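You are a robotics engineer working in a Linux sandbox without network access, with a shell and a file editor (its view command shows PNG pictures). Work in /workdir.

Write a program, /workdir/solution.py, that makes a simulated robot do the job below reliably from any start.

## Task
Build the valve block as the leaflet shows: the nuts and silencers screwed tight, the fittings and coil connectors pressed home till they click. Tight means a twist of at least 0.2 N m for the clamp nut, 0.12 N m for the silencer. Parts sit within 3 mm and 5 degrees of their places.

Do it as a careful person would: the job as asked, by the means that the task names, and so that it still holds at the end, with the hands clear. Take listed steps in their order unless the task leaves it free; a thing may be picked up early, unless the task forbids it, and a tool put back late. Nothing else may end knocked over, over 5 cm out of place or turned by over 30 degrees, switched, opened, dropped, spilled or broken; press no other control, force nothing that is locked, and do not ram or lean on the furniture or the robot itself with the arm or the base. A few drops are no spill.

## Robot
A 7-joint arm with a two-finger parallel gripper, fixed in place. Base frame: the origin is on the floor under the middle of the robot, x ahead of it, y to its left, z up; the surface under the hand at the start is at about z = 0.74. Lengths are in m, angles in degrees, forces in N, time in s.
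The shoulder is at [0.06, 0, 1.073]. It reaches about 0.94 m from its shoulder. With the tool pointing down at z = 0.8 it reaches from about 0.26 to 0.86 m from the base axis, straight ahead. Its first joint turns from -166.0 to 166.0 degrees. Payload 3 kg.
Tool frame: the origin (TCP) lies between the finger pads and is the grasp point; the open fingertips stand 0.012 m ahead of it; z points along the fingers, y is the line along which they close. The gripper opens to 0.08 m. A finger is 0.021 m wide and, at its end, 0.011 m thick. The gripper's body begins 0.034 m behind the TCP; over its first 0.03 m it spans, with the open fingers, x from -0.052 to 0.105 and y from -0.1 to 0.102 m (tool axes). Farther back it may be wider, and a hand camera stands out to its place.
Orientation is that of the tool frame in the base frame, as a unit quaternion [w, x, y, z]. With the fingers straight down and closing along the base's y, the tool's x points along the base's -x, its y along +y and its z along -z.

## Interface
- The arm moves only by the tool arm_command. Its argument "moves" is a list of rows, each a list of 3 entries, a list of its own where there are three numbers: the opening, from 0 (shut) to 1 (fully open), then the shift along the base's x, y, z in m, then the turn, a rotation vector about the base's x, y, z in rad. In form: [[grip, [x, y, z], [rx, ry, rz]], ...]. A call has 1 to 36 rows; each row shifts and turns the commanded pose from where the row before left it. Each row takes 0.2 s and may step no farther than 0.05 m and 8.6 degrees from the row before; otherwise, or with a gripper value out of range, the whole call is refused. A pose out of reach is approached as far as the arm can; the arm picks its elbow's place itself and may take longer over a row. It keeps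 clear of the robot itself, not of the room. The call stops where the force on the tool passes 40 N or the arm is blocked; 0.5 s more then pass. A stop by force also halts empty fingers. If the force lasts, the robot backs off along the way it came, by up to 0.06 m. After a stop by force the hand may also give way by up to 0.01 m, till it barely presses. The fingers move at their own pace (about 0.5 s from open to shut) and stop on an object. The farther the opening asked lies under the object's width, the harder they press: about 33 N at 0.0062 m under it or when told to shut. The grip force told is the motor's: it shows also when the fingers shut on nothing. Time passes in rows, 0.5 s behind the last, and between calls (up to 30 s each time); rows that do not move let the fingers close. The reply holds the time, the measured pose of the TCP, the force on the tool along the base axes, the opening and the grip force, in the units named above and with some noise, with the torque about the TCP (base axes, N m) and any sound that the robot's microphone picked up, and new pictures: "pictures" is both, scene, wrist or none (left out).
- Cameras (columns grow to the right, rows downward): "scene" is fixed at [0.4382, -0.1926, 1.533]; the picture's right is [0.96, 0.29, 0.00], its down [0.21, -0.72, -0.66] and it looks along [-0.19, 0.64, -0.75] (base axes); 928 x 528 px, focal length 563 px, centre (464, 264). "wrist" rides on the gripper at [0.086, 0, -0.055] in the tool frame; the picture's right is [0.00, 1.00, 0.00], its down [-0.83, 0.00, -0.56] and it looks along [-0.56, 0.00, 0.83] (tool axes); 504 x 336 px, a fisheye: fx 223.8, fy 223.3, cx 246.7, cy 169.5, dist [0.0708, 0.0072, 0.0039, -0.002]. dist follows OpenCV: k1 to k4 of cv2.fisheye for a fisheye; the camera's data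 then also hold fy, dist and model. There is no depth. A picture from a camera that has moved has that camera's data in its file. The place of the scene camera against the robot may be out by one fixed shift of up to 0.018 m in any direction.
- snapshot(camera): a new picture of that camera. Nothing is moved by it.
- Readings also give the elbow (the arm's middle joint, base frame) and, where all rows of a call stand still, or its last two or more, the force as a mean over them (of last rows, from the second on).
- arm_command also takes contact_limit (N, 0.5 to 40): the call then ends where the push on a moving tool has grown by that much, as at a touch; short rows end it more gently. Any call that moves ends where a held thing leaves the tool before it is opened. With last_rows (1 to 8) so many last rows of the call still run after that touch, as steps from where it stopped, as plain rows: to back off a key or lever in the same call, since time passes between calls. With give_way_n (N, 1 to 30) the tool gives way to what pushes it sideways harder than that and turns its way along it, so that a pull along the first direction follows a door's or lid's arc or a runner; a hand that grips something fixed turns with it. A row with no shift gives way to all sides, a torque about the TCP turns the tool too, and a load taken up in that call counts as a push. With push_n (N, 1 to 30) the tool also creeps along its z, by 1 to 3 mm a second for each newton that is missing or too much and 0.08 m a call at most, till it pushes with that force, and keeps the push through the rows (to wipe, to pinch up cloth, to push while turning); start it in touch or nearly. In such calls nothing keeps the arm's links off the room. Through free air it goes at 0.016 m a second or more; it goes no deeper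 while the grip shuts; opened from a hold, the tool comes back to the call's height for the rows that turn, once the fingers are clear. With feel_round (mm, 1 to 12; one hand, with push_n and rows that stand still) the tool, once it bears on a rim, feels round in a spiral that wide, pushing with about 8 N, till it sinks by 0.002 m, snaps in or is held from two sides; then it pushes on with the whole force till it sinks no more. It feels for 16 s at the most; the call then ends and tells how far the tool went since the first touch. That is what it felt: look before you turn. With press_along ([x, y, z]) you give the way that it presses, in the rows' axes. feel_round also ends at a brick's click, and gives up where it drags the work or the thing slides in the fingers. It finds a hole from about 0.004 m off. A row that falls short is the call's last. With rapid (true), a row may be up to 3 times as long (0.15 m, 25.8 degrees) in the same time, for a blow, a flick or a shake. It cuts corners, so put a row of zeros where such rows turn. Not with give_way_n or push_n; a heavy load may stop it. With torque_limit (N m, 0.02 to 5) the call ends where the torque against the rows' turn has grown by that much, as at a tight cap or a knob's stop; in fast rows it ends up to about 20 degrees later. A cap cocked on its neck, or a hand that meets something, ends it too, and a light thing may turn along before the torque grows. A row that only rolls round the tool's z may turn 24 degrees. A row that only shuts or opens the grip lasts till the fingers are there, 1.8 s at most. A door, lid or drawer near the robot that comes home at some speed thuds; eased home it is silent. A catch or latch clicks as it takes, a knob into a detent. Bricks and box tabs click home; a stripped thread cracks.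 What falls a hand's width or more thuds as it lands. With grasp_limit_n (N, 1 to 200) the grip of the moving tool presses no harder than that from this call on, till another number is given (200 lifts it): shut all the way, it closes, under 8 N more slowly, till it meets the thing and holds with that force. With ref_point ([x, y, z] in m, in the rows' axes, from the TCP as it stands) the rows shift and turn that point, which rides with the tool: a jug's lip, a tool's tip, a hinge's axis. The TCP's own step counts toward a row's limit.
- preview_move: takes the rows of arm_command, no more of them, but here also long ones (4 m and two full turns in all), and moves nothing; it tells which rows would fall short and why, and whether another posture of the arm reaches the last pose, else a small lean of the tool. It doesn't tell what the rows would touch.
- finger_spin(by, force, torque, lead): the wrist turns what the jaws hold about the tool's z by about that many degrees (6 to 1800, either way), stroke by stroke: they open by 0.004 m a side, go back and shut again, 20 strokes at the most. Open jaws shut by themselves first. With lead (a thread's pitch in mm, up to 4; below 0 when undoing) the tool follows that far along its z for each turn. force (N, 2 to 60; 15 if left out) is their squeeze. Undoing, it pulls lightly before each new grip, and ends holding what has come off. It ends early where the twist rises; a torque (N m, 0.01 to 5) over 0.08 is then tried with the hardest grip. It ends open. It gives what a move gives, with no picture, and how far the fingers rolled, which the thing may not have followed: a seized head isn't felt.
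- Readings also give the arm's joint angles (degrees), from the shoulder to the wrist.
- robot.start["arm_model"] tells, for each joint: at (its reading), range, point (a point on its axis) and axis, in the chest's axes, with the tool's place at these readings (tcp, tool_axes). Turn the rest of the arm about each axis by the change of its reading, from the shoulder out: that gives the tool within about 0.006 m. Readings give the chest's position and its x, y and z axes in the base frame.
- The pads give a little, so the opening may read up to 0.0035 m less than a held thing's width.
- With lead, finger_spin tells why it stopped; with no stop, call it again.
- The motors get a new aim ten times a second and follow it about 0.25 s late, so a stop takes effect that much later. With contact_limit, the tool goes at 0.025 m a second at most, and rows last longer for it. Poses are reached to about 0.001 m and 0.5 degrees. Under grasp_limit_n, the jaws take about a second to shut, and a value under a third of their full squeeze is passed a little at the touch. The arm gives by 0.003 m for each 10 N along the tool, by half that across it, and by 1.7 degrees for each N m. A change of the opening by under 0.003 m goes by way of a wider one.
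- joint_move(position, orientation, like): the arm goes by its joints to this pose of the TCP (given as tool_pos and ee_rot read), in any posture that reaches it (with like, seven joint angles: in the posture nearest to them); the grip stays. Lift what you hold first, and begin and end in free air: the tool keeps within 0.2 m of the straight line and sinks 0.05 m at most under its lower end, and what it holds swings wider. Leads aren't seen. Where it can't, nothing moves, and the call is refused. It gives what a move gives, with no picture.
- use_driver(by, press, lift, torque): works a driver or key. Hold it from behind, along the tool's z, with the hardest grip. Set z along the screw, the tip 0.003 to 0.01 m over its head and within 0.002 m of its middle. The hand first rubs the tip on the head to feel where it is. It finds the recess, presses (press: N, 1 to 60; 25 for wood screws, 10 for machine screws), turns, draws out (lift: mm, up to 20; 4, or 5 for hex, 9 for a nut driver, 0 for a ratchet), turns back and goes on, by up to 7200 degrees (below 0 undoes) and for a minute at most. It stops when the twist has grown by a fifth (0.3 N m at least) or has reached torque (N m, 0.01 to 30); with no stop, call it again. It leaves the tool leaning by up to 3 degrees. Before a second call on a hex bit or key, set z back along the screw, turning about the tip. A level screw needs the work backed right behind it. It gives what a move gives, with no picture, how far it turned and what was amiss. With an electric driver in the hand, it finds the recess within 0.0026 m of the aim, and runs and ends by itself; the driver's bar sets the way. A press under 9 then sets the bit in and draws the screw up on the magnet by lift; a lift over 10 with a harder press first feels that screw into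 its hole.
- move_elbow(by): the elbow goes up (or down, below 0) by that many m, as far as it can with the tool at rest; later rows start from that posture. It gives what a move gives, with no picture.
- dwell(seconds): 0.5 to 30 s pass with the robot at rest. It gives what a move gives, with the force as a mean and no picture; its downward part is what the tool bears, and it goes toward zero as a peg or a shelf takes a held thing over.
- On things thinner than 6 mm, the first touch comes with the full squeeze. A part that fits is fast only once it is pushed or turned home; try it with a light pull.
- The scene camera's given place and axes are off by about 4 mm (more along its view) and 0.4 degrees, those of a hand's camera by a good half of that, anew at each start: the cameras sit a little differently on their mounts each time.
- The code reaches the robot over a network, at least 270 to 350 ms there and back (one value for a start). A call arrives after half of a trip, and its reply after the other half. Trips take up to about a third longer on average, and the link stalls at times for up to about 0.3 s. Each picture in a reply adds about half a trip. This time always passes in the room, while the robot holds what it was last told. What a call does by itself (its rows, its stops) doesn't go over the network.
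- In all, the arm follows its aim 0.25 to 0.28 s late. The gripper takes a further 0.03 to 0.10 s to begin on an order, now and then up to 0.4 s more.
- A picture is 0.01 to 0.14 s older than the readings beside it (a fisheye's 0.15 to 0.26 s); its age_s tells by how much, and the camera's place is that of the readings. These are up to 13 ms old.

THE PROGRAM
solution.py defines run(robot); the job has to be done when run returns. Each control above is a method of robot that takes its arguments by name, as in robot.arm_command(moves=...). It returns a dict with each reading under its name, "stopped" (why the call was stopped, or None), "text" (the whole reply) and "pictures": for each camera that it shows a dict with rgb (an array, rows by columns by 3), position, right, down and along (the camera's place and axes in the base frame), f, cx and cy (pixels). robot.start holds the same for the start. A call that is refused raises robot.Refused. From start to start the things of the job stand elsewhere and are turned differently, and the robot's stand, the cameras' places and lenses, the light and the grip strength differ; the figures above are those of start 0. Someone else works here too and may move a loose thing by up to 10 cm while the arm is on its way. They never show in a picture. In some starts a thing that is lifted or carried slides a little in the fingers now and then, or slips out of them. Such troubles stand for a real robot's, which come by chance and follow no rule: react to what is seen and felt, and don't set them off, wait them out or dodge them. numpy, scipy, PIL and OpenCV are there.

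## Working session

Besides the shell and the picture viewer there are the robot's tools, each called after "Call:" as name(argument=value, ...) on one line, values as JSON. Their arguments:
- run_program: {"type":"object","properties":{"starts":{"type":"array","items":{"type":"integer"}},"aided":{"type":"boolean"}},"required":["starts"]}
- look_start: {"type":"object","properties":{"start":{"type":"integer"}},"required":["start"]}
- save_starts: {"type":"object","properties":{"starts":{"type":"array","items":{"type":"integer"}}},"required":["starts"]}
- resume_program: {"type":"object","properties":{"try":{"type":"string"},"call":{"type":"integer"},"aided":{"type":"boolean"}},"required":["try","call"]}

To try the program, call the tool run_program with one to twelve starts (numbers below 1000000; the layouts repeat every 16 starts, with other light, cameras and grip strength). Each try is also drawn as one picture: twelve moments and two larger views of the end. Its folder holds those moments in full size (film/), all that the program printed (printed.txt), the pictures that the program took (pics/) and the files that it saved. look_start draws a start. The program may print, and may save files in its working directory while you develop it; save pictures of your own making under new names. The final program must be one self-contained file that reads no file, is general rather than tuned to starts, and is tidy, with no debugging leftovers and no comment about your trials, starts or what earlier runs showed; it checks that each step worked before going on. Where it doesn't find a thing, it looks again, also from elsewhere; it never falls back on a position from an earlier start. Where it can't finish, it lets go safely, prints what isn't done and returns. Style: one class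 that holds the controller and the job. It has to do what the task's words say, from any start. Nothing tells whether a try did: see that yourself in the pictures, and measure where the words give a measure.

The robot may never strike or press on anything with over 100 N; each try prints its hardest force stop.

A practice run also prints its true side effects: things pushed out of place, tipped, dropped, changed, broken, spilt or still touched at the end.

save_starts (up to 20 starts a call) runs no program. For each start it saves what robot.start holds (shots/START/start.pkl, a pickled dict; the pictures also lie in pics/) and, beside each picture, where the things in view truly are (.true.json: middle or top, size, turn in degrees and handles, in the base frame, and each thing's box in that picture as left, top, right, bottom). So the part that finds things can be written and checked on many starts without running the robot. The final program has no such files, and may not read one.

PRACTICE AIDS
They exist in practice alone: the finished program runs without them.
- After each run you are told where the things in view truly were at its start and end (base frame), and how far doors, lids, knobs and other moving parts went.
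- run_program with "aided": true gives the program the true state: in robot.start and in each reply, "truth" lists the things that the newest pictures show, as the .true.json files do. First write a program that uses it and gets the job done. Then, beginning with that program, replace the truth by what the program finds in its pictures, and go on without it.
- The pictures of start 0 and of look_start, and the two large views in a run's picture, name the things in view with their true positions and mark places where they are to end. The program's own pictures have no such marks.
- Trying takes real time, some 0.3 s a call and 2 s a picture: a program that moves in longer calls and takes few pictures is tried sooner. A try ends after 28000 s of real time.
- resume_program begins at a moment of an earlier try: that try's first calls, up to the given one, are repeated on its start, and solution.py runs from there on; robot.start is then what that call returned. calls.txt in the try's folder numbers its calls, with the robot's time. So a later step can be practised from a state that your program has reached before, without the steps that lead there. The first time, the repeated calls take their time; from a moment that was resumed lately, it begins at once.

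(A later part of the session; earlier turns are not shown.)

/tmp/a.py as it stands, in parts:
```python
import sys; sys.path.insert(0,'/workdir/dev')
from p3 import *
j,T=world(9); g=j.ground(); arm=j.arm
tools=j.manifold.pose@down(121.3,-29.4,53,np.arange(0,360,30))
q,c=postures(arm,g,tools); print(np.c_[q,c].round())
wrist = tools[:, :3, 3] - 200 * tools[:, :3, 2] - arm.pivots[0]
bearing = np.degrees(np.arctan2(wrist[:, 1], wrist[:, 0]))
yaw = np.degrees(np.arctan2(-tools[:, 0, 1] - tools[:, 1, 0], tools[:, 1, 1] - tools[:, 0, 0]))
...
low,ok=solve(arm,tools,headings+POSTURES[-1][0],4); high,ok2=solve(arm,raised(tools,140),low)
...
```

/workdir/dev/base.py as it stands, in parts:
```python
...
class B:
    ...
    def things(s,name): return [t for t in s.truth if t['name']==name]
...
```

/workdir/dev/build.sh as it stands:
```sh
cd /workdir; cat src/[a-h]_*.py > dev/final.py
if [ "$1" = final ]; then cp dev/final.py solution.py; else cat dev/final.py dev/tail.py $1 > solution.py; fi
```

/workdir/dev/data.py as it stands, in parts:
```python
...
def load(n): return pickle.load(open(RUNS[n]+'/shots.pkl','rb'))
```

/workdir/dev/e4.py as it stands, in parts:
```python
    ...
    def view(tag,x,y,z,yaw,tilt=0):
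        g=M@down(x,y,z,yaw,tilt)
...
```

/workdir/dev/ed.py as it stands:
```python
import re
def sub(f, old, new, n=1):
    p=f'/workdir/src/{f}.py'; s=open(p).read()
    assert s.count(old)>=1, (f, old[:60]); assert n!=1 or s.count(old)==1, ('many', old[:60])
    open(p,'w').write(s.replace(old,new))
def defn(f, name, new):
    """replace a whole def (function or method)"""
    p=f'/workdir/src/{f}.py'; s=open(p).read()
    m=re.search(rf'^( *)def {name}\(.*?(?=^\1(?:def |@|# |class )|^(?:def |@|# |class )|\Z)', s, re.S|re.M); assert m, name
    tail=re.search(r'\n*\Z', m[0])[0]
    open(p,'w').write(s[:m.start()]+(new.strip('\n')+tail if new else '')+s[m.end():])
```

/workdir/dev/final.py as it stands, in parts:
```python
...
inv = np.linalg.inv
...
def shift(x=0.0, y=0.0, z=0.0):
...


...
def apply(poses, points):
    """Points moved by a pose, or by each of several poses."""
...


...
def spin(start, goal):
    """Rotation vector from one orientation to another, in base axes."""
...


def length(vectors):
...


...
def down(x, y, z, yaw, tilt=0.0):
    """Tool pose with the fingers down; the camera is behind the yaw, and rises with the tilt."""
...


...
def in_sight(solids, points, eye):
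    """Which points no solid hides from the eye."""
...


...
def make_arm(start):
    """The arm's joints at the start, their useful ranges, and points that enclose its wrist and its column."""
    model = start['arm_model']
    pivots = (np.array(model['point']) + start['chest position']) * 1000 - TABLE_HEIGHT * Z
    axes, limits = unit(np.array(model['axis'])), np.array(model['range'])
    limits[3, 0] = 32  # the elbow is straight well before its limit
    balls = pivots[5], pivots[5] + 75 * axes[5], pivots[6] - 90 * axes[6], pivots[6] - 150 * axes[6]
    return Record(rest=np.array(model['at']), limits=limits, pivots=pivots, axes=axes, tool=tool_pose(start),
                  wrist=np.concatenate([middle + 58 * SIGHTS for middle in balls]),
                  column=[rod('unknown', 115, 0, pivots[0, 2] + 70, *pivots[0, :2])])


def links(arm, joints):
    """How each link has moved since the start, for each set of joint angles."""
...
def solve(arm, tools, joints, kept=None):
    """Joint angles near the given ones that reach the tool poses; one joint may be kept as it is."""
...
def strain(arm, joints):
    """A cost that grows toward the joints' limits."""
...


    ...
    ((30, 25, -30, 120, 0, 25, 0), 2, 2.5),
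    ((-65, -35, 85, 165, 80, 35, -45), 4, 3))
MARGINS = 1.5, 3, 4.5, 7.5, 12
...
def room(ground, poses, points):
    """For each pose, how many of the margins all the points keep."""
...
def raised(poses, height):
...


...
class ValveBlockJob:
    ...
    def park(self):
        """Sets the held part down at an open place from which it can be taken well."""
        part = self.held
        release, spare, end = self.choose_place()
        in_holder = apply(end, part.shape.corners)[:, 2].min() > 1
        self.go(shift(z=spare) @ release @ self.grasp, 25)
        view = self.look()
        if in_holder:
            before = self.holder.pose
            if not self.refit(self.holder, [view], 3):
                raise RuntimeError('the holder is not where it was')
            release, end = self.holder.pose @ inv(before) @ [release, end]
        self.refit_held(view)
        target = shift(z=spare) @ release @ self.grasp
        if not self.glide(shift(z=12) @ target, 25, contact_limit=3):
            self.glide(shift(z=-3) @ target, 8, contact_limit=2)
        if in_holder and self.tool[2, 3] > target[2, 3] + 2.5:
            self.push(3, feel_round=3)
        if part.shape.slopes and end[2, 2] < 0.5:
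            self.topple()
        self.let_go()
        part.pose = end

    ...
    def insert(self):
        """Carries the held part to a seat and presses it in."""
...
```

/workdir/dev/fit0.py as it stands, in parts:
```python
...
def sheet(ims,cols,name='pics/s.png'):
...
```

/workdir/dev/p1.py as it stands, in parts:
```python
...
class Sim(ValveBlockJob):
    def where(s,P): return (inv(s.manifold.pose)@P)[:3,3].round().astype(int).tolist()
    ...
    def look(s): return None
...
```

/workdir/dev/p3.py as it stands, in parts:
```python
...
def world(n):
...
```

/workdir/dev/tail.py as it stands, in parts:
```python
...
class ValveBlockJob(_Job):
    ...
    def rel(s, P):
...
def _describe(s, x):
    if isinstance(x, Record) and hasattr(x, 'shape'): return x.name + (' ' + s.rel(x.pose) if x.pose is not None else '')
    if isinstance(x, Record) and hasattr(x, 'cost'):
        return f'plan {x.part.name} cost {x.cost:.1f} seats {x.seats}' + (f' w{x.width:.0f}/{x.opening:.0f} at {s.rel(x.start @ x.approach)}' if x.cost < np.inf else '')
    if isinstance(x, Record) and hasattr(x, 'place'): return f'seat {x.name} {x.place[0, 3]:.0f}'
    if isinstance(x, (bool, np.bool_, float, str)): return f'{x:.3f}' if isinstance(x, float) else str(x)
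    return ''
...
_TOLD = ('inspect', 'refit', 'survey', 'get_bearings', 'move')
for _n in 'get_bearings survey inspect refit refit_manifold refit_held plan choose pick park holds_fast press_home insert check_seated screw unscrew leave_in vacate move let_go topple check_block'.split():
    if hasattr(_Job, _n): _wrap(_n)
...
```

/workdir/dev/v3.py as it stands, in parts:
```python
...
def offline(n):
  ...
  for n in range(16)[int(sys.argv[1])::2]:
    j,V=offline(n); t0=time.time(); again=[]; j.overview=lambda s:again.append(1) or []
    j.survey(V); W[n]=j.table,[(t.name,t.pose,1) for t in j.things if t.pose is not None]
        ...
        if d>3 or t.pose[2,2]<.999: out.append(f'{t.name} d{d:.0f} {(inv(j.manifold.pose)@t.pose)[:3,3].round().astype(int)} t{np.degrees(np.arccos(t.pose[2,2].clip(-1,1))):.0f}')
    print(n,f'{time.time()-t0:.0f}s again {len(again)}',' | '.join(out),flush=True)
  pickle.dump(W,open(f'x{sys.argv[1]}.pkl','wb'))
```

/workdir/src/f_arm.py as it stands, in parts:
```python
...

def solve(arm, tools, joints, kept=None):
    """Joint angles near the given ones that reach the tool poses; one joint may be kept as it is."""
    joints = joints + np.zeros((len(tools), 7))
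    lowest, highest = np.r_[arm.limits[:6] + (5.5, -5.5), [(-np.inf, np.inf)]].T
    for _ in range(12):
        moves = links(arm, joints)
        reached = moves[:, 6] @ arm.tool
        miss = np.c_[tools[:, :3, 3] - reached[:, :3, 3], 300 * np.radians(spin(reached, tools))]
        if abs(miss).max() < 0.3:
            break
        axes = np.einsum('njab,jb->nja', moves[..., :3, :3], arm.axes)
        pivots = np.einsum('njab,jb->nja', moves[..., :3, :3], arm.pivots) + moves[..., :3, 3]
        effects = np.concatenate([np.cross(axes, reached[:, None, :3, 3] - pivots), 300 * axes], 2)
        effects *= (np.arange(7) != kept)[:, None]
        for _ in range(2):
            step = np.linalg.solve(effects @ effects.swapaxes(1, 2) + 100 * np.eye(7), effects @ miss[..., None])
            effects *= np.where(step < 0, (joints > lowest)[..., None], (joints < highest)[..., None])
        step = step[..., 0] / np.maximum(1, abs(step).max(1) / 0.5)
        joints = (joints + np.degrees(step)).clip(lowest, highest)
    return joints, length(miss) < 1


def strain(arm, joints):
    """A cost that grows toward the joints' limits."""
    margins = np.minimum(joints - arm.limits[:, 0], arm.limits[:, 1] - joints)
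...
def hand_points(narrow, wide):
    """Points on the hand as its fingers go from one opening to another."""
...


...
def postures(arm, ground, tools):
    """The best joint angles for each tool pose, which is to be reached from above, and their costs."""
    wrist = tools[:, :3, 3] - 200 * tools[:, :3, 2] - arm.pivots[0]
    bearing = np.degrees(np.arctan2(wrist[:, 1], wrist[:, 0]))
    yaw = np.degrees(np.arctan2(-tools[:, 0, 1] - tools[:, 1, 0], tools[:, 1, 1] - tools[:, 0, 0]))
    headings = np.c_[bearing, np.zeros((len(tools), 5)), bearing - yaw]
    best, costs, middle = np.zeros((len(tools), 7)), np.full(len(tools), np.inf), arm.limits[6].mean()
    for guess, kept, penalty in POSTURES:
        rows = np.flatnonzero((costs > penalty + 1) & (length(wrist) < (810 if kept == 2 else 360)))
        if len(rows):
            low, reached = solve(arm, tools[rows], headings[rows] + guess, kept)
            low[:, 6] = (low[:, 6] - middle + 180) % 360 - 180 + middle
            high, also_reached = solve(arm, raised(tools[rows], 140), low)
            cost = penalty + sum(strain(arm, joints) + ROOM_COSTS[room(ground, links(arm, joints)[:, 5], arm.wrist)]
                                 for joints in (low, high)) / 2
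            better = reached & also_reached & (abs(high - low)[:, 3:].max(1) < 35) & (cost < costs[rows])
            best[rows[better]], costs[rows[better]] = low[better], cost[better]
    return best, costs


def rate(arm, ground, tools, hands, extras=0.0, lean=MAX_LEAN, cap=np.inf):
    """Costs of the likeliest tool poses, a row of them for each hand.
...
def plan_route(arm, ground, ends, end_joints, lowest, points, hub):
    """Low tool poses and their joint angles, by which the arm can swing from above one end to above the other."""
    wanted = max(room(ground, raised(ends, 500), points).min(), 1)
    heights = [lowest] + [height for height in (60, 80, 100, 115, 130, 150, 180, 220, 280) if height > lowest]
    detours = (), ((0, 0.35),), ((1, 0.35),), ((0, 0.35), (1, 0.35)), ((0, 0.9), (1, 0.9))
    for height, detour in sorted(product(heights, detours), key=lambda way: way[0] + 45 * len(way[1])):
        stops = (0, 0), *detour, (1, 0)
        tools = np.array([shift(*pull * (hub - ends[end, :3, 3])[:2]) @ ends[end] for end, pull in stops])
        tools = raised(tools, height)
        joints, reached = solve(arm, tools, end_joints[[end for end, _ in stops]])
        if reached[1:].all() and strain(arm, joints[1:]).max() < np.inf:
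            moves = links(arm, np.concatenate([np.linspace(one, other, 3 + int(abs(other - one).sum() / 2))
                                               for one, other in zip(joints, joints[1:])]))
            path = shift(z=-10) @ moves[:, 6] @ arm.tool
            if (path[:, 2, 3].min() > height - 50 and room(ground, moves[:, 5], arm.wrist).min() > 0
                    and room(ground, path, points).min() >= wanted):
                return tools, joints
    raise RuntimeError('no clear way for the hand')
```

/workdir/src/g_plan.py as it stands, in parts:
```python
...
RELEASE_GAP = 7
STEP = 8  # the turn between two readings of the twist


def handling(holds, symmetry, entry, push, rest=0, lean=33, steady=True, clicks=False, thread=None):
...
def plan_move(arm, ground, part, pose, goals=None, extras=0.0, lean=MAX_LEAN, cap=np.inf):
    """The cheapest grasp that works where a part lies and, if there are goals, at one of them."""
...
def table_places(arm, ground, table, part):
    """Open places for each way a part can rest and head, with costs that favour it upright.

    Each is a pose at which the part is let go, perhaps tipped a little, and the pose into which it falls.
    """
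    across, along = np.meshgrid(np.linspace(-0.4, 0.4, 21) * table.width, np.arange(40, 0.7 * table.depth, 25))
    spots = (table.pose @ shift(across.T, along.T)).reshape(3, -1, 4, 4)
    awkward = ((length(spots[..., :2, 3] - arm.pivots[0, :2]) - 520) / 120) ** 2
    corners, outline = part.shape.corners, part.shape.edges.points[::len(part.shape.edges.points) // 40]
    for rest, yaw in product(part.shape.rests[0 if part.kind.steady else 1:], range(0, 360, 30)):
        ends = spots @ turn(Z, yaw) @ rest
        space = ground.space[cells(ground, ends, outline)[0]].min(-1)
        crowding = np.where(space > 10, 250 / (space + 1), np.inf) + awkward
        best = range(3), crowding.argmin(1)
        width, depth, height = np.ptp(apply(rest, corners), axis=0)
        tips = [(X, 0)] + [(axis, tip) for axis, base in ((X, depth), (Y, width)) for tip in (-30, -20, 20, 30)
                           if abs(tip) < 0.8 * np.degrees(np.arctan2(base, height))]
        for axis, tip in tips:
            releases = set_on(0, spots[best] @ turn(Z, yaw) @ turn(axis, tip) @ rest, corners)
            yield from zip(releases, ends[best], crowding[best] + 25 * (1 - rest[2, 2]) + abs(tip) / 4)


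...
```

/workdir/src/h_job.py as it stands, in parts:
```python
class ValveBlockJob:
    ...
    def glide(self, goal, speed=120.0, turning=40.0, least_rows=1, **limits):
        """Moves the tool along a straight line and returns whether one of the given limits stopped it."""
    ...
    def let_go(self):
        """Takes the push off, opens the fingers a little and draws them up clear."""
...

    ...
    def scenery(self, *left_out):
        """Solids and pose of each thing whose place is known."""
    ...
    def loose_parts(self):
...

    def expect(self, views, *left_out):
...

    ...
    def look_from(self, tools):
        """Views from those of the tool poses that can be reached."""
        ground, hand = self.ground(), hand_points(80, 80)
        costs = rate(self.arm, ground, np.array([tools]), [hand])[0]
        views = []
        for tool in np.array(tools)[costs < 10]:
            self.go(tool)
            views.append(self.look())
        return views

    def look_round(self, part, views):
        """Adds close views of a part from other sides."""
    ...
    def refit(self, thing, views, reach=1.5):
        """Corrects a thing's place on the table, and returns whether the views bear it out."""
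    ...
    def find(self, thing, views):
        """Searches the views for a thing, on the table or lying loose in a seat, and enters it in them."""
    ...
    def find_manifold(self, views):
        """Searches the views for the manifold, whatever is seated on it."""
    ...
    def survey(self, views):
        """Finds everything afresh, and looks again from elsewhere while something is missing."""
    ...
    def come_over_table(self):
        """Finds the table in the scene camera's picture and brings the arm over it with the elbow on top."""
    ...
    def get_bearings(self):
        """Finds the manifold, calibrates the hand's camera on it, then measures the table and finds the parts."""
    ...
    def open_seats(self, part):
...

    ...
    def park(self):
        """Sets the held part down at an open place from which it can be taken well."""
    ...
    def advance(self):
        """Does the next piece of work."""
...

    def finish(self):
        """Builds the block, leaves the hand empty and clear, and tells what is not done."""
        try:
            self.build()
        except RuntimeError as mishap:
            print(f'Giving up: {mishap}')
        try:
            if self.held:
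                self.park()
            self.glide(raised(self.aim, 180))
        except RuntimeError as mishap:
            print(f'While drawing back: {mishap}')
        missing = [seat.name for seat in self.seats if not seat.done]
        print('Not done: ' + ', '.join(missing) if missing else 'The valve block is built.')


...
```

```bash
cd /workdir/dev; export OMP_NUM_THREADS=1
python3 - <<'E'
from ed import *
sub('f_arm',"limits[3, 0] = 32  # the elbow is straight well before its limit","limits[3] += 26, 3  # the elbow is straight well before one limit, and works close to the other")
sub('f_arm',"((-65, -35, 85, 165, 80, 35, -45), 4, 3))","((-65, -30, 85, 165, 70, 30, -45), 4, 3))")
E
sh build.sh; python3 /tmp/a.py | head -20
cat > /tmp/c.py <<'E'
import sys,pickle; sys.path.insert(0,'/workdir/dev')
from final import *
arm, ground, ends, end_joints, lowest, points, hub=pickle.load(open('/tmp/route.pkl','rb'))
print(ends.round(1),end_joints.round(),lowest, room(ground, raised(ends, 500), points))
for height in 130,150,180,220,280:
  for detour in (), ((0, 0.35),), ((1, 0.35),), ((0, 0.35), (1, 0.35)), ((0, 0.9), (1, 0.9)):
        stops = (0, 0), *detour, (1, 0)
        tools = np.array([shift(*pull * (hub - ends[end, :3, 3])[:2]) @ ends[end] for end, pull in stops])
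        tools = raised(tools, height)
        joints, reached = solve(arm, tools, end_joints[[end for end, _ in stops]])
        moves = links(arm, np.concatenate([np.linspace(one, other, 3 + int(abs(other - one).sum() / 2))
                                               for one, other in zip(joints, joints[1:])]))
        path = shift(z=-10) @ moves[:, 6] @ arm.tool
        print(height,detour,reached,strain(arm,joints).round(1),round(path[:,2,3].min()),room(ground, moves[:, 5], arm.wrist).min(),room(ground, path, points).min())
E
python3 /tmp/c.py
```

```text
[[ -73.  -15.  122.  167.   70.   14.   70.    6.]
 [ -73.  -15.  122.  167.   70.   14.   40.    6.]
 [ -73.  -15.  122.  167.   70.   14.   11.    6.]
 [ -73.  -15.  122.  167.   70.   14.  -19.    5.]
 [ -73.  -15.  122.  167.   70.   14.  -50.    5.]
 [ -73.  -15.  122.  167.   70.   14.  -80.    5.]
 [ -73.  -15.  122.  167.   70.   14. -110.    6.]
 [ -73.  -15.  122.  167.   70.   14. -140.    6.]
 [ -73.  -15.  122.  167.   70.   14. -170.    6.]
 [ -73.  -15.  122.  167.   70.   14. -200.    6.]
 [   0.    0.    0.    0.    0.    0.    0.   inf]
 [ -73.  -15.  122.  167.   70.   14.  100.    7.]]
[[-73. -15. 122. 167.  70.  14.  70.   1. -20. -38.  67. 172.  58.  42.
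   82.   1.]
 [-73. -15. 122. 167.  70.  14.  40.   1. -20. -38.  67. 172.  58.  42.
   52.   1.]
 [-73. -15. 122. 167.  70.  14.  11.   1. -20. -38.  67. 172.  58.  42.
   22.   1.]]
[[-164.  164.]
 [ -99.   99.]
[[[-6.000e-01 -7.000e-01  4.000e-01  4.303e+02]
  [-6.000e-01  7.000e-01  4.000e-01  4.461e+02]
  [-5.000e-01 -0.000e+00 -9.000e-01  1.353e+02]
  [ 0.000e+00  0.000e+00  0.000e+00  1.000e+00]]

 [[ 0.000e+00 -1.000e+00 -0.000e+00  2.640e+02]
  [-9.000e-01 -0.000e+00  3.000e-01  4.353e+02]
  [-3.000e-01  0.000e+00 -9.000e-01  2.100e+01]
  [ 0.000e+00  0.000e+00  0.000e+00  1.000e+00]]] [[ 61.  21.  -6. 138.  23.  -9. -12.]
 [ 50.  33.   0. 138. -67. -15.  25.]] 135.2724426643854 [5 5]
130 () [ True  True] [0.2 0.5] 92 5 0
130 ((0, 0.35),) [ True  True  True] [0.2 0.3 0.5] 89 5 4
130 ((1, 0.35),) [ True  True  True] [0.2 0.5 0.5] 85 5 0
130 ((0, 0.35), (1, 0.35)) [ True  True  True  True] [0.2 0.3 0.5 0.5] 81 5 3
130 ((0, 0.9), (1, 0.9)) [ True  True  True  True] [0.2 0.3 0.5 0.5] 62 5 0
150 () [ True  True] [0.2 0.4] 100 5 4
150 ((0, 0.35),) [ True  True  True] [0.2 0.2 0.4] 95 5 5
150 ((1, 0.35),) [ True  True  True] [0.2 0.4 0.4] 93 5 2
150 ((0, 0.35), (1, 0.35)) [ True  True  True  True] [0.2 0.2 0.4 0.4] 88 5 5
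150 ((0, 0.9), (1, 0.9)) [ True  True  True  True] [0.2 0.3 0.4 0.4] 67 5 0
180 () [ True  True] [0.2 0.2] 112 5 5
180 ((0, 0.35),) [ True  True  True] [0.2 0.2 0.2] 104 5 5
180 ((1, 0.35),) [ True  True  True] [0.2 0.3 0.2] 103 5 5
180 ((0, 0.35), (1, 0.35)) [ True  True  True  True] [0.2 0.2 0.3 0.2] 95 5 5
180 ((0, 0.9), (1, 0.9)) [ True  True  True  True] [0.2 0.3 0.3 0.2] 70 5 3
220 () [ True  True] [0.2 0.2] 111 5 5
220 ((0, 0.35),) [ True  True  True] [0.2 0.2 0.2] 103 5 5
220 ((1, 0.35),) [ True  True  True] [0.2 0.2 0.2] 113 5 5
220 ((0, 0.35), (1, 0.35)) [ True  True  True  True] [0.2 0.2 0.2 0.2] 105 5 5
220 ((0, 0.9), (1, 0.9)) [ True  True  True  True] [0.2 0.2 0.2 0.2] 89 5 5
280 () [ True  True] [0.2 0.2] 125 5 5
280 ((0, 0.35),) [ True  True  True] [0.2 0.3 0.2] 124 5 5
280 ((1, 0.35),) [ True  True  True] [0.2 0.2 0.2] 139 5 5
280 ((0, 0.35), (1, 0.35)) [ True  True  True  True] [0.2 0.3 0.2 0.2] 139 5 5
280 ((0, 0.9), (1, 0.9)) [ True  True  True  True] [0.2 0.5 0.2 0.2] 145 5 5
```

```bash
cd /workdir/dev; export OMP_NUM_THREADS=1
python3 - <<'E'
from ed import *
sub('f_arm',"""    for _ in range(12):
        moves = links(arm, joints)""","""    ease = np.where(np.arange(7) == kept, 0, (1, 1, 0.25, 1, 1, 1, 1))
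    for _ in range(12):
        moves = links(arm, joints)""")
sub('f_arm',"        effects *= (np.arange(7) != kept)[:, None]\n","        effects *= ease[:, None]\n")
sub('f_arm',"        step = step[..., 0] / np.maximum(1, abs(step).max(1) / 0.5)\n","        step = ease * step[..., 0] / np.maximum(1, abs(step).max(1) / 0.5)\n")
E
sh build.sh; python3 /tmp/a.py | head -13 | tail -3; python3 /tmp/c.py | tail -25 | head -16
cat > r1.py <<'E'
from p3 import *
rng=np.random.default_rng(int(0)); bad=tot=0; H=[]
for n in 0,9,11:
    j,T=world(n); g=j.ground(); hp=hand_points(36,36); N=400
    tools=j.table.pose@down(rng.uniform(-330,330,N),rng.uniform(0,450,N),rng.uniform(15,70,N),rng.uniform(0,360,N),rng.choice([0,0,20,30,40,50,-20,-30],N))
    q,c=postures(j.arm,g,tools); ok=np.flatnonzero((c<10)&(room(g,tools,hp)>0))[:100]
    for a,b in zip(ok,ok[1:]):
        up=shift(z=25)@tools[a]; qa=solve(j.arm,up[None],q[a])[0][0]; tot+=1
        try:
            t,_=plan_route(j.arm,g,np.array([up,tools[b]]),np.array([qa,q[b]]),max(up[2,3],tools[b][2,3]+30),hp,apply(j.table.pose,100*Y)); H.append((t[0,2,3],len(t)))
        except RuntimeError: bad+=1; print(n,qa.round(),q[b].round())
print(bad,tot,np.percentile(H,[50,75,90,98],axis=0).T)
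E
python3 r1.py
```

```text
 [ 0.  0.  0.  0.  0.  0.  0. inf]
 [ 0.  0.  0.  0.  0.  0.  0. inf]]
[[-73. -15. 121. 167.  70.  14.  71.   1. -28. -54.  77. 170.  70.  56.
130 () [ True  True] [0.2 0.2] 101 5 3
130 ((0, 0.35),) [ True  True  True] [0.2 0.3 0.2] 98 5 5
130 ((1, 0.35),) [ True  True  True] [0.2 0.1 0.2] 99 5 2
130 ((0, 0.35), (1, 0.35)) [ True  True  True  True] [0.2 0.3 0.1 0.2] 97 5 4
130 ((0, 0.9), (1, 0.9)) [ True  True  True  True] [0.2 0.4 0.1 0.2] 90 5 5
150 () [ True False] [0.2 0.1] 114 5 5
150 ((0, 0.35),) [ True  True False] [0.2 0.3 0.1] 110 5 5
150 ((1, 0.35),) [ True  True False] [0.2 0.  0.1] 115 5 5
150 ((0, 0.35), (1, 0.35)) [ True  True  True False] [0.2 0.3 0.  0.1] 111 5 5
150 ((0, 0.9), (1, 0.9)) [ True  True  True False] [0.2 0.5 0.  0.1] 103 5 5
180 () [ True False] [0.2 0.2] 130 5 5
180 ((0, 0.35),) [ True  True False] [0.2 0.2 0.2] 123 5 5
180 ((1, 0.35),) [ True False False] [0.2 0.1 0.2] 149 5 5
180 ((0, 0.35), (1, 0.35)) [ True  True False False] [0.2 0.2 0.1 0.2] 144 5 5
180 ((0, 0.9), (1, 0.9)) [ True  True  True False] [0.2 0.3 0.  0.2] 124 5 5
220 () [ True False] [0.2 0.3] 156 5 5
0 297 [[ 94.81873067 115.         130.         150.        ]
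 [  2.           2.           2.           3.        ]]
```

```bash
cd /workdir/dev; export OMP_NUM_THREADS=1
python3 - <<'E'
from ed import *
defn('f_arm','solve','''
def solve(arm, tools, joints, kept=None):
    """Joint angles near the given ones for the tool poses, and which are reached; one joint may be kept as it is."""
    joints, busy = joints + np.zeros((len(tools), 7)), np.ones(len(tools), bool)
    lowest, highest = np.r_[arm.limits[:6] + (5.5, -5.5), [(-np.inf, np.inf)]].T
    ease = np.where(np.arange(7) == kept, 0, (1, 1, 0.25, 1, 1, 1, 1))
    for _ in range(20):
        angles = joints[busy]
        moves = links(arm, angles)
        reached = moves[:, 6] @ arm.tool
        miss = np.c_[(tools[busy] - reached)[:, :3, 3], 300 * np.radians(spin(reached, tools[busy]))]
        axes = (moves[..., :3, :3] @ arm.axes[..., None])[..., 0]
        levers = reached[:, None, :3, 3] - (moves @ shift(*arm.pivots.T))[..., :3, 3]
        effects = ease[:, None] * np.concatenate([np.cross(axes, levers), 300 * axes], 2)
        for _ in range(2):
            step = np.linalg.solve(effects @ effects.swapaxes(1, 2) + 50 * np.eye(7), effects @ miss[..., None])
            effects *= np.where(step < 0, (angles > lowest)[..., None], (angles < highest)[..., None])
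        step = ease * step[..., 0] / np.maximum(1, abs(step).max(1) / 0.5)
        joints[busy] = (angles + np.degrees(step)).clip(lowest, highest)
        busy[busy] = length(miss) > 1
        if not busy.any():
            break
    return joints, ~busy
''')
sub('f_arm',"""    for height, detour in sorted(product(heights, detours), key=lambda way: way[0] + 45 * len(way[1])):
""","""    ways = sorted(product(heights, detours), key=lambda way: way[0] + 45 * len(way[1]))
    for wanted, (height, detour) in product((max(room(ground, raised(ends, 500), points).min(), 1), 1), ways):
""")
sub('f_arm',"    wanted = max(room(ground, raised(ends, 500), points).min(), 1)\n","")
E
sh build.sh; python3 /tmp/c.py | tail -25 | head -12;  (timeout 560 python3 p1.py "[9,12,14,8]" v > /tmp/p0.txt 2>&1 &  timeout 560 python3 p1.py "[11,5,6]" v > /tmp/p1.txt 2>&1; wait); cat /tmp/p0.txt /tmp/p1.txt | grep -E "^[0-9]|PARK|FAIL|l[2-9][0-9]|span 1[01]" | cut -c1-200
```

```text
130 () [ True  True] [0.2 0.2] 102 5 3
130 ((0, 0.35),) [ True  True  True] [0.2 0.3 0.2] 99 5 5
130 ((1, 0.35),) [ True  True  True] [0.2 0.1 0.2] 100 5 2
130 ((0, 0.35), (1, 0.35)) [ True  True  True  True] [0.2 0.3 0.1 0.2] 97 5 4
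130 ((0, 0.9), (1, 0.9)) [ True  True  True  True] [0.2 0.4 0.1 0.2] 90 5 5
150 () [ True  True] [0.2 0.1] 116 5 5
150 ((0, 0.35),) [ True  True  True] [0.2 0.3 0.1] 113 5 5
150 ((1, 0.35),) [ True  True  True] [0.2 0.  0.1] 117 5 5
150 ((0, 0.35), (1, 0.35)) [ True  True  True  True] [0.2 0.3 0.  0.1] 113 5 5
150 ((0, 0.9), (1, 0.9)) [ True  True  True  True] [0.2 0.5 0.  0.1] 104 5 5
180 () [ True  True] [0.2 0.1] 149 5 5
180 ((0, 0.35),) [ True  True  True] [0.2 0.2 0.1] 143 5 5
9 73s ^215 ^215 
  fitting [168, -107, 0] c27.0 w14+16 l30 r5 PARK q[  0. 169.  -1.  33.] ^100 release l30 tip0 sp0 ^100 parked [219, 55, 6] 1.0 ^100 
  silencer [293, 292, 0] c5.3 w24+16 l10 r5 q[  0. 118.  20.  30.] ^100 ^180 put l10 r3 FAIL a goal is out of reach
12 90s ^215 ^215 
  clamp bar [5, 117, 6] c36.3 w16+16 l27 r3 PARK q[  0. 110.  41.  43.] ^100 release l10 tip20 sp0 ^150 parked [-250, 24, 0] 1.0 ^100 
14 90s ^215 ^215 
  red valve [-117, 226, 0] c7.4 w21+16 l20 r3 q[ 0. 85. 27. 28.] ^103 ^137 put l20 r5 ^121 
  clamp bar [47, 111, 11] c25.2 w16+16 l20 r3 PARK q[ 0. 92. -2. 61.] ^100 release l0 tip0 sp0 ^80 parked [-222, 50, 0] 1.0 ^100 
  connector [34, 234, 0] c5.5 w22+16 l20 r4 q[ 0. 92. 28. 20.] ^100 ^125 put l20 r3 ^136 
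  connector [-310, 119, 0] c8.6 w22+16 l30 r4 q[ 0. 77. 38. 55.] ^100 ^150 put l30 r3
8 92s ^215 ^215 
  blanking block [-287, 316, 0] c42.9 w22+16 l20 r4 PARK q[  0.  39. -12.  44.] ^100 release l0 tip0 sp0 ^51 parked [-250, 50, 0] 1.0 ^100 
  connector [-298, -36, 0] c8.5 w22+16 l30 r5 q[  0. 131. -26. -22.] ^100 ^130 ^130 put l30 r3
11 103s ^215 ^215 
  silencer [237, -66, 12] c33.5 w24+16 l20 r5 PARK q[  0. 149.  -9. -19.] ^100 release l50 tip20 sp0 ^130 parked [286, -25, 8] 1.0 ^115 
  green valve [-287, 29, 0] c10.6 w21+16 l20 r3 q[ 30. 103. -47.  17.] ^103 ^180 put l20 r4 ^121 
  clamp bar [-22, 150, 12] c48.3 w10+16 l1 r2 PARK q[ 0. 82. -1. 45.] ^100 release l0 tip0 sp0 ^115 parked [-255, 24, 0] 1.0 ^100 
  connector [-248, 241, 0] c8.0 w22+16 l30 r5 q[  0.  49. -12.  24.] ^100 ^124 put l30 r3 ^150 
  connector [-58, -93, 0] c11.4 w22+16 l20 r3 q[ 30. 146.  21. -13.] ^100 ^150 put l20 r3
5 119s ^215 ^215 
  silencer [302, -21, 16] c22.9 w24+16 l50 r5 q[  0. 103.  38.  73.] ^100 ^120 put l50 r2 ^130 span 124 ^100 
  clamp bar [-17, 110, 11] c21.0 w16+16 l0 r5 PARK q[  0. 110.  -0.  30.] ^100 release l0 tip0 sp0 ^60 parked [195, 151, 0] 1.0 ^101 
  green valve [-302, 19, 0] c25.4 w22+16 l20 r4 PARK q[  0. 115.  37.   5.] ^100 release l20 tip0 sp0 ^80 ^80 parked [-250, -1, 0] 1.0 ^101 
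6 87s ^215 ^215 
  clamp bar [11, 104, 0] c31.9 w16+16 l0 r2 PARK q[  0. 101.  -0.  34.] ^100 release l0 tip0 sp0 ^80 parked [194, 201, 0] 1.0 ^101 
  connector [-245, 225, 0] c7.8 w22+16 l30 r5 q[ 0. 52. 19. 25.] ^100 ^124 put l30 r3
```

```bash
cd /workdir/dev; export OMP_NUM_THREADS=1
python3 - <<'E'
from ed import *
sub('f_arm',"(abs(high - low)[:, 3:].max(1) < 35)","(abs(high - low)[:, 3:].max(1) < 50)")
sub('g_plan',"if abs(tip) < 0.8 * np.degrees(np.arctan2(base, height))]","if base < 60 and abs(tip) < 0.8 * np.degrees(np.arctan2(base, height))]")
E
sh build.sh; python3 /tmp/a.py | head -13;  (timeout 560 python3 p1.py "[9]" v > /tmp/p0.txt 2>&1 &  timeout 560 python3 p1.py "[12]" v > /tmp/p1.txt 2>&1; wait); cat /tmp/p0.txt | cut -c1-200; grep -E "^[0-9]|PARK|FAIL|l[2-9][0-9]|span 1[01]" /tmp/p1.txt | cut -c1-200
```

```text
[[ -72.  -15.  121.  167.   70.   14.   71.    6.]
 [ -72.  -15.  121.  167.   70.   14.   41.    6.]
 [ -72.  -15.  121.  167.   70.   14.   11.    6.]
 [ -72.  -15.  121.  167.   70.   14.  -19.    5.]
 [ -72.  -15.  121.  167.   70.   14.  -49.    5.]
 [ -72.  -15.  121.  167.   70.   14.  -79.    5.]
 [ -72.  -15.  121.  167.   70.   14. -109.    6.]
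 [ -72.  -15.  121.  167.   70.   14. -139.    6.]
 [ -72.  -15.  121.  167.   70.   14. -170.    6.]
 [ -72.  -15.  121.  167.   70.   14. -200.    7.]
 [   0.    0.    0.    0.    0.    0.    0.   inf]
 [ -72.  -15.  121.  167.   70.   14.  101.    6.]]
[[-72. -15. 121. 167.  70.  14.  71.   1. -28. -55.  77. 170.  71.  57.
9 142s ^215 ^215 
  silencer [279, 160, 0] c0.6 w24+16 l0 r5 q[  0. 146.  -0.  11.] ^100 ^130 put l0 r4 ^100 span 124 ^220 
  silencer [293, 292, 0] c5.3 w24+16 l10 r5 q[  0. 118.  20.  30.] ^100 ^180 put l10 r3 ^115 span 120 ^115 
  fitting [-72, 189, 0] c0.6 w14+16 l0 r5 q[  0. 119.  -0.  26.] ^100 ^122 put l0 r4 ^100 
  fitting [37, 206, 0] c1.1 w14+16 l0 r5 q[  0. 128.  -0.  21.] ^100 ^122 put l0 r4 ^100 
  fitting [168, -107, 0] c9.4 w14+16 l0 r4 q[  0. 165. 129.   0.] ^100 ^122 ^122 put l0 r4 ^100 
  clamp bar [-11, 116, 12] c20.5 w16+16 l0 r4 PARK q[  0. 139.  -0.  15.] ^100 release l0 tip0 sp0 ^60 parked [194, 150, 0] 1.0 ^101 
  green valve [-119, 202, 0] c0.6 w21+16 l0 r4 q[  0. 109.  -0.  32.] ^101 ^136 put l0 r5 ^119 
  blanking block [-256, 231, 0] c1.9 w56+16 l0 r4 q[ 0. 78. -0. 46.] ^100 ^117 put l0 r4 ^115 
  red valve [-206, -57, 0] c3.9 w21+16 l0 r5 q[-30. 132.  37.  25.] ^101 ^150 put l0 r5 ^119 
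  blue valve [-318, 160, 0] c17.9 w21+16 l0 r5 PARK q[ 0. 83. -0. 45.] ^101 release l0 tip0 sp0 ^66 parked [-223, 149, 0] 1.0 ^101 
  blue valve [-223, 149, 0] c0.3 w21+16 l0 r5 q[  0. 106.  -0.  34.] ^101 ^150 put l0 r5 ^119 
  clamp bar [194, 150, 0] c4.5 w16+16 l0 r5 q[  0. 148.  -0.   9.] ^100 ^115 put l0 r4 ^136 
  nut [105, 168, 0] c1.5 w27+16 l0 r5 q[  0. 139.  -0.  13.] ^100 ^118 put l0 r3 ^136 span 240 ^115 
  nut [184, 210, 0] c2.8 w27+16 l0 r5 q[  0. 135.  -0.  16.] ^100 ^118 put l0 r3 ^136 span 240 ^115 
  connector [-6, 171, 0] c1.5 w22+16 l0 r5 q[  0. 130.  -0.  19.] ^100 ^125 put l0 r3 ^136 
  connector [-297, 35, 0] c1.6 w22+16 l0 r5 q[  0. 103.  -0.  33.] ^100 ^150 put l0 r3 ^136 
  connector [-222, 11, 0] c2.3 w22+16 l0 r5 q[  0. 121.   0.  24.] ^100 ^150 put l0 r3
12 84s ^215 ^215 
  clamp bar [5, 117, 6] c46.5 w16+16 l37 r2 PARK q[  0. 107.  48.  52.] ^100 release l40 tip0 sp0 ^60 parked [222, 176, 0] 1.0 ^100 
```

```bash
cd /workdir/dev; export OMP_NUM_THREADS=1
cat > /tmp/a.py <<'E'
import sys; sys.path.insert(0,'/workdir/dev')
from p3 import *
j,T=world(12); b=T['clamp bar']
print((inv(j.manifold.pose)@b.pose).round(2))
print([(t.name,(inv(b.pose)@t.pose)[:3,3].round().tolist()) for t in j.things if length(t.pose[:3,3]-b.pose[:3,3])<190 and t is not b])
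for lab,g in (('all',j.ground(b)),('no loose',j.ground(*j.loose_parts())),('step3',j.ground(*j.loose_parts(),step=3)),('step4',j.ground(*j.loose_parts(),step=4))):
    p=plan_move(j.arm,g,b,b.pose); print(lab,p.cost, (inv(b.pose)@p.start@p.approach).round(2)[:3,2:].T if p.cost<99 else '')
E
python3 /tmp/a.py; grep -n "clamp bar" ../runs/017_start12/log.txt | head -20 | cut -c1-200
```

```text
[[ 9.7000e-01 -2.5000e-01 -5.0000e-02  5.2000e+00]
 [ 2.5000e-01  9.7000e-01 -1.0000e-02  1.1727e+02]
 [ 6.0000e-02 -0.0000e+00  1.0000e+00  6.2000e+00]
 [ 0.0000e+00  0.0000e+00  0.0000e+00  1.0000e+00]]
[('leaflet', [101.0, 147.0, -11.0]), ('manifold', [-35.0, -112.0, -4.0]), ('rest', [27.0, 20.0, -8.0]), ('green valve', [-152.0, 23.0, 2.0]), ('nut', [142.0, -13.0, -14.0]), ('fitting', [-94.0, 120.0, -1.0]), ('fitting', [126.0, 55.0, -13.0])]
all 1.662925464012888 [[-0. -0. -1.]
 [-0.  0. 14.]]
no loose 1.662925464012888 [[-0. -0. -1.]
 [-0.  0. 14.]]
step3 1.662925464012888 [[-0. -0. -1.]
 [-0.  0. 14.]]
step4 11.631722859011802 [[-0.5   0.   -0.87]
 [59.08  0.   12.73]]grep: ../runs/017_start12/log.txt: No such file or directory
```

```bash
cd /workdir/dev; export OMP_NUM_THREADS=1
python3 - <<'E'
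from ed import *
defn('h_job','will_be_shut_in','''
    def will_be_shut_in(self, part):
        """Whether the parts of the present step, once seated, would hinder the hand at a later one."""
        if self.open_seats(part)[0].step <= self.step or length(part.pose[:2, 3] - self.manifold.pose[:2, 3]) > 260:
            return False
        now, later = (self.ground(*self.loose_parts(), step=step) for step in (0, self.step))
        cost = plan_move(self.arm, now, part, part.pose).cost
        return cost < np.inf and plan_move(self.arm, later, part, part.pose, cap=cost + 7).cost == np.inf
''')
defn('h_job','overview','''
    def overview(self, spread=0.0):
        """Views of the whole table; with a spread, from places and directions that differ at random."""
        places = [(0, 115, 90), (-0.24, 115, 90), (-0.21, 245, 115), (0.28, 245, 70), (0.24, 115, 90)]
        places = places + spread * self.chance.uniform(-1, 1, (5, 3)) * (0.17, 70, 60)
        return self.look_from([self.table.pose @ down(x * self.table.width, y, 215, yaw) for x, y, yaw in places])
''')
E
sh build.sh
cat > /tmp/a.py <<'E'
import sys; sys.path.insert(0,'/workdir/dev')
from v3 import *
import json,glob
j,V=offline(3); j.overview=lambda s:[]
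j.survey(V)
tr=json.load(open(glob.glob('../shots/3/pics/*scene.true.json')[0])); tr=tr if isinstance(tr,list) else tr['things']
for t in tr:
    if 'fitting' in t['name']: print(t)
f=[t for t in j.things if t.name=='fitting']; print([None if t.pose is None else t.pose[:3,3].round() for t in f])
print(j.table.width,j.table.depth,[ (inv(j.table.pose)@v.pose)[:3,3].round() for v in V])
pickle.dump((j.table,j.manifold.pose),open('/tmp/t3.pkl','wb'))
sheet([np.uint8(v.image[...,::-1]) for v in V],3)
E
python3 /tmp/a.py
```

```text
{'name': 'push-in fitting', 'centre': [0.785, 0.491, 0.756], 'size': [0.014, 0.014, 0.032], 'yaw': -150.0, 'tilt': 0, 'foot_top_z': [0.74, 0.772], 'box': [693, 295, 707, 314]}
{'name': 'push-in fitting', 'centre': [0.661, 0.344, 0.756], 'size': [0.014, 0.014, 0.032], 'yaw': 158.0, 'tilt': 0, 'foot_top_z': [0.74, 0.772], 'box': [594, 354, 607, 374]}
{'name': 'push-in fitting', 'centre': [0.512, 0.145, 0.756], 'size': [0.014, 0.014, 0.032], 'yaw': 98.0, 'tilt': 0, 'foot_top_z': [0.74, 0.772], 'box': [446, 457, 458, 477]}
[array([660., 345.,  -0.]), array([512., 145.,   0.]), None]
695.5152053646704 611.7301277050667 [array([  1.,  26., 270.]), array([-169.,   26.,  271.]), array([-113.,  164.,  270.]), array([171., 163., 271.]), array([171.,  28., 270.])]
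```

View /workdir/pics/s.png

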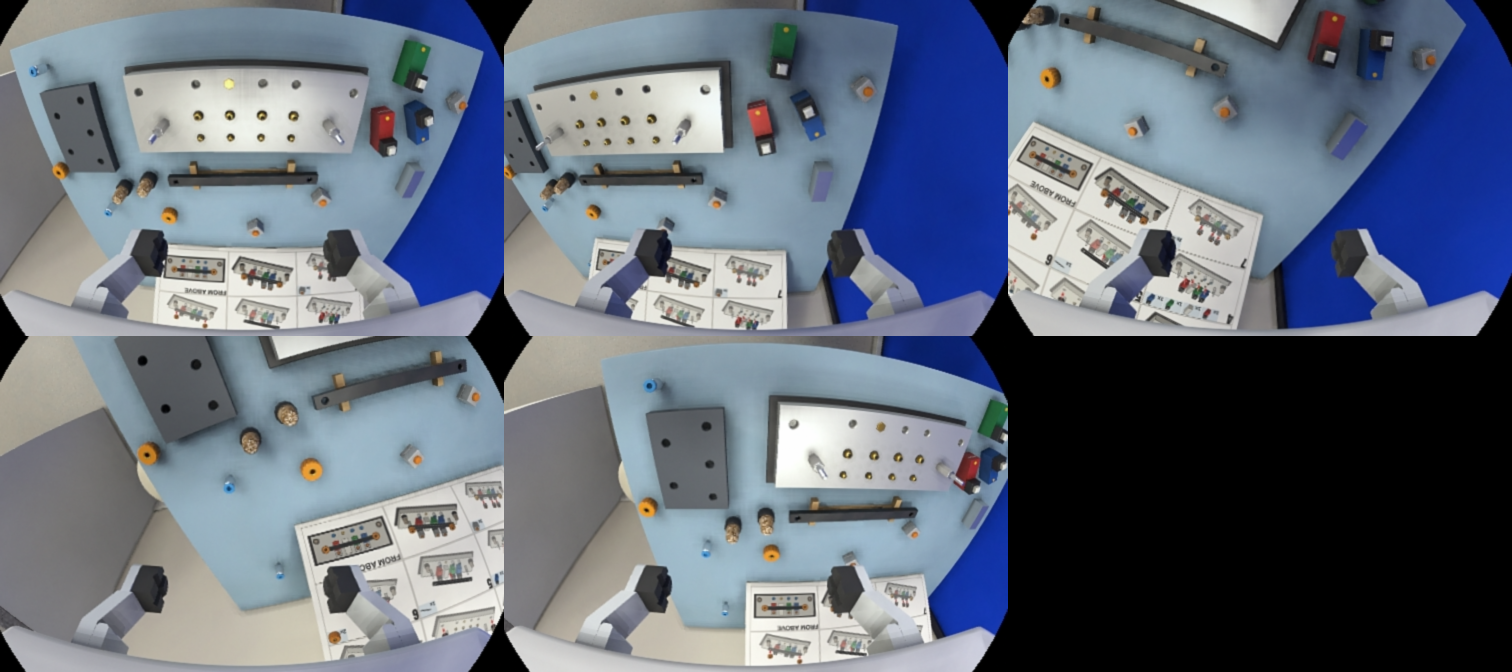

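```bash
cd /workdir/dev; export OMP_NUM_THREADS=1
python3 - <<'E'
from ed import *
defn('h_job','look_round','''
    def look_at(self, point, distance, last_view, *left_out):
        """A view of a point from a side where nothing hides it, and well away from the last view."""
        tools = down(*point, np.arange(0, 360, 20), [[0], [20], [40]]).reshape(-1, 4, 4) @ shift(z=-distance)
        eyes = apply(tools, apply(inv(self.tool), last_view.pose[:3, 3]))
        costs = rate(self.arm, self.ground(), tools[None], [hand_points(80, 80)])[0]
        costs += length(spin(self.aim, tools)) / 40 + 20 * (1 - length(eyes - last_view.pose[:3, 3]) / 110).clip(0)
        for solids, pose in self.scenery(*left_out):
            costs += 10 * ~in_sight(solids, apply(inv(pose), point + 0 * eyes), apply(inv(pose), eyes))
        return self.look_from([tools[costs.argmin()]])
''')
E
grep -n "look_round\|def look" ../src/h_job.py
```

```text
170:    def look(self):
177:    def look_from(self, tools):
187:    def look_at(self, point, distance, last_view, *left_out):
330:            self.look_round(part, views)
```

```bash
cd /workdir/dev; export OMP_NUM_THREADS=1
python3 - <<'E'
from ed import *
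sub('h_job',"""            self.look_round(part, views)
""","""            for _ in range(2):
                views += self.look_at(apply(part.pose, part.shape.middle), 100, views[-1], part)
""")
defn('h_job','survey','''
    def corner_views(self, last_view):
        corners = np.array(list(product((-0.38, 0.38), (0.12, 0.72), [20]))) * (self.table.width, self.table.depth, 1)
        return [view for corner in apply(self.table.pose, corners) for view in self.look_at(corner, 170, last_view)]

    def survey(self, views):
        """Finds everything afresh, and looks again from elsewhere while something is missing."""
        for attempt in range(3):
            if attempt:
                views = views[-5:] + (self.corner_views(views[-1]) if attempt == 1 else self.overview(1.0))
            moved = not self.refit(self.manifold, views)
            for thing in self.things[2:]:
                if not thing.seat and thing is not self.held:
                    thing.pose = None
            if moved:
                self.find_manifold(views)
            self.expect(views)
            for thing in self.things:
                if thing.pose is None:
                    self.find(thing, views)
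            self.voids = []
            if all(thing.pose is not None for thing in self.things):
                return
''')
sub('h_job',"""        views = []
        for attempt in range(4):
            views = self.overview(min(attempt, 1))
            self.leaflet.pose = None
""","""        self.mount, self.manifold.pose = np.eye(4), None
        for attempt in range(4):
            views = self.overview(min(attempt, 1))
            self.leaflet.pose = None
""")
defn('h_job','build','''
    def reorient(self):
        """Looks the table over, from scratch as long as the work has not begun."""
        if self.step == 1:
            self.come_over_table()
            self.get_bearings()
        else:
            self.glide(shift(z=20) @ self.aim, 30)
            self.survey(self.overview(0.3))

    def build(self):
        """Works till all is done, or till many moves and mishaps in a row have brought no headway."""
        most_done, patience, lost = 0, PATIENCE, True
        while most_done < len(self.seats) and patience > 0:
            try:
                if lost:
                    self.reorient()
                lost, patience = False, patience - 1
                self.advance()
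            except RuntimeError as mishap:
                print(f'Setback: {mishap}.')
                lost, patience = True, patience - 3
            done = sum(seat.done for seat in self.seats)
            if done > most_done:
                most_done, patience = done, PATIENCE

    def put_down(self):
        """Sets the held part down at an open place or, failing that, right below."""
        try:
            self.park()
        except RuntimeError:
            if self.held:
                self.glide(shift(z=-self.aim[2, 3]) @ self.aim, 25, contact_limit=3)
                self.let_go()
''')
defn('h_job','finish','''
    def finish(self):
        """Builds the block, leaves the hand empty and clear, and tells what is not done."""
        self.build()
        try:
            if self.held:
                self.put_down()
            self.glide(raised(self.aim, 180))
        except RuntimeError as mishap:
            print(f'While drawing back: {mishap}.')
        faults = [f'{seat.name} not fitted' for seat in self.seats if not seat.done]
        faults += [f'{seat.name} not tight' for seat in self.seats
                   if seat.done and seat.twist and seat.twist < seat.part.kind.thread.needed]
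        print('Not done: ' + ', '.join(faults) + '.' if faults else 'The valve block is built.')
''')
sub('g_plan',"STEP = 8  # the turn between two readings of the twist\n","STEP = 8  # the turn between two readings of the twist\nPATIENCE = 28  # for work without headway, in moves; a mishap counts as four\n")
E
sh build.sh
python3 - <<'E'
s=open('v3.py').read()
s=s.replace("j.overview=lambda s:again.append(1) or []","j.overview=j.corner_views=lambda s:again.append(1) or []")
s=s.replace("again {len(again)}'","again {len(again)} holder {(inv(j.table.pose)@j.holder.pose)[:2,[0,3]].T.round(1).ravel()}'")
open('v3.py','w').write(s)
E
(timeout 570 python3 v3.py 0 > /tmp/p0.txt 2>&1 &  timeout 570 python3 v3.py 1 > /tmp/p1.txt 2>&1; wait); cat /tmp/p0.txt /tmp/p1.txt | cut -c1-250
```

```text
0 24s again 0 holder [  1.    0.  244.9 140. ] 
2 26s again 0 holder [  1.    0.  244.7 140.7] 
4 23s again 0 holder [  1.    0.  245.4 139.9] clamp bar d0 [-34 124  10] t6
6 21s again 0 holder [  1.   -0.  245.2 139.1] 
8 22s again 0 holder [  1.   -0.  244.9 137.9] clamp bar d0 [ 60 154   9] t5
10 25s again 0 holder [  1.   -0.  244.5 138.7] 
12 26s again 0 holder [  1.   -0.  244.9 138.9] clamp bar d0 [  5 117   6] t3
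14 28s again 0 holder [  1.    0.  244.8 140. ] rest d5 [ 48 105   0] t0
1 19s again 0 holder [  1.   -0.  245.9 117.9] clamp bar d0 [ 52 106   9] t4 | silencer d0 [312  24  12] t90
3 73s again 2 holder [  1.    0.  245.2 140.3] MISSING fitting
5 21s again 0 holder [1.000e+00 1.000e-01 2.254e+02 1.124e+02] silencer d0 [302 -21  16] t100
7 23s again 0 holder [  1.   -0.  270.3 124.2] clamp bar d0 [ 82 121  11] t6 | fitting d199 [320 -59   6] t4
9 27s again 0 holder [  1.   -0.  245.2 139.2] 
11 28s again 0 holder [  1.   -0.  261.5 139.2] clamp bar d0 [-22 150  12] t90 | silencer d0 [237 -66  12] t90 | fitting d244 [337  74   0] t0
13 23s again 0 holder [  1.   -0.  244.7 138.7] 
15 17s again 0 holder [  1.   -0.  244.9 138.5] 
```

```bash
cd /workdir/dev; export OMP_NUM_THREADS=1
python3 - <<'E'
from ed import *
sub('h_job',"""        view = self.look()
        if in_holder:
            before = self.holder.pose
            if not self.refit(self.holder, [view], 3):
                raise RuntimeError('the holder is not where it was')
            release""","""        view, before = self.look(), self.holder.pose
        if in_holder and self.refit(self.holder, [view], 3):
            release""")
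s=open('tail.py').read()
s=s.replace("let_go topple check_block","let_go topple check_block choose_place corner_views")
s=s.replace("    if isinstance(x, (bool,","    if isinstance(x, tuple) and len(x) == 3: return f'release {s.rel(x[0])} spare {x[1]} end {s.rel(x[2])}'\n    if isinstance(x, (bool,")
open('tail.py','w').write(s)
E
sh build.sh; python3 -m pyflakes final.py 2>/dev/null | head; timeout 500 python3 p1.py "[11]"
```

```text
11 106s [(34, 'silencer', 'PARK'), (10, 'red valve', ''), (11, 'green valve', ''), (48, 'clamp bar', 'PARK'), (8, 'connector', ''), (10, 'connector', '')] maxz 180
```

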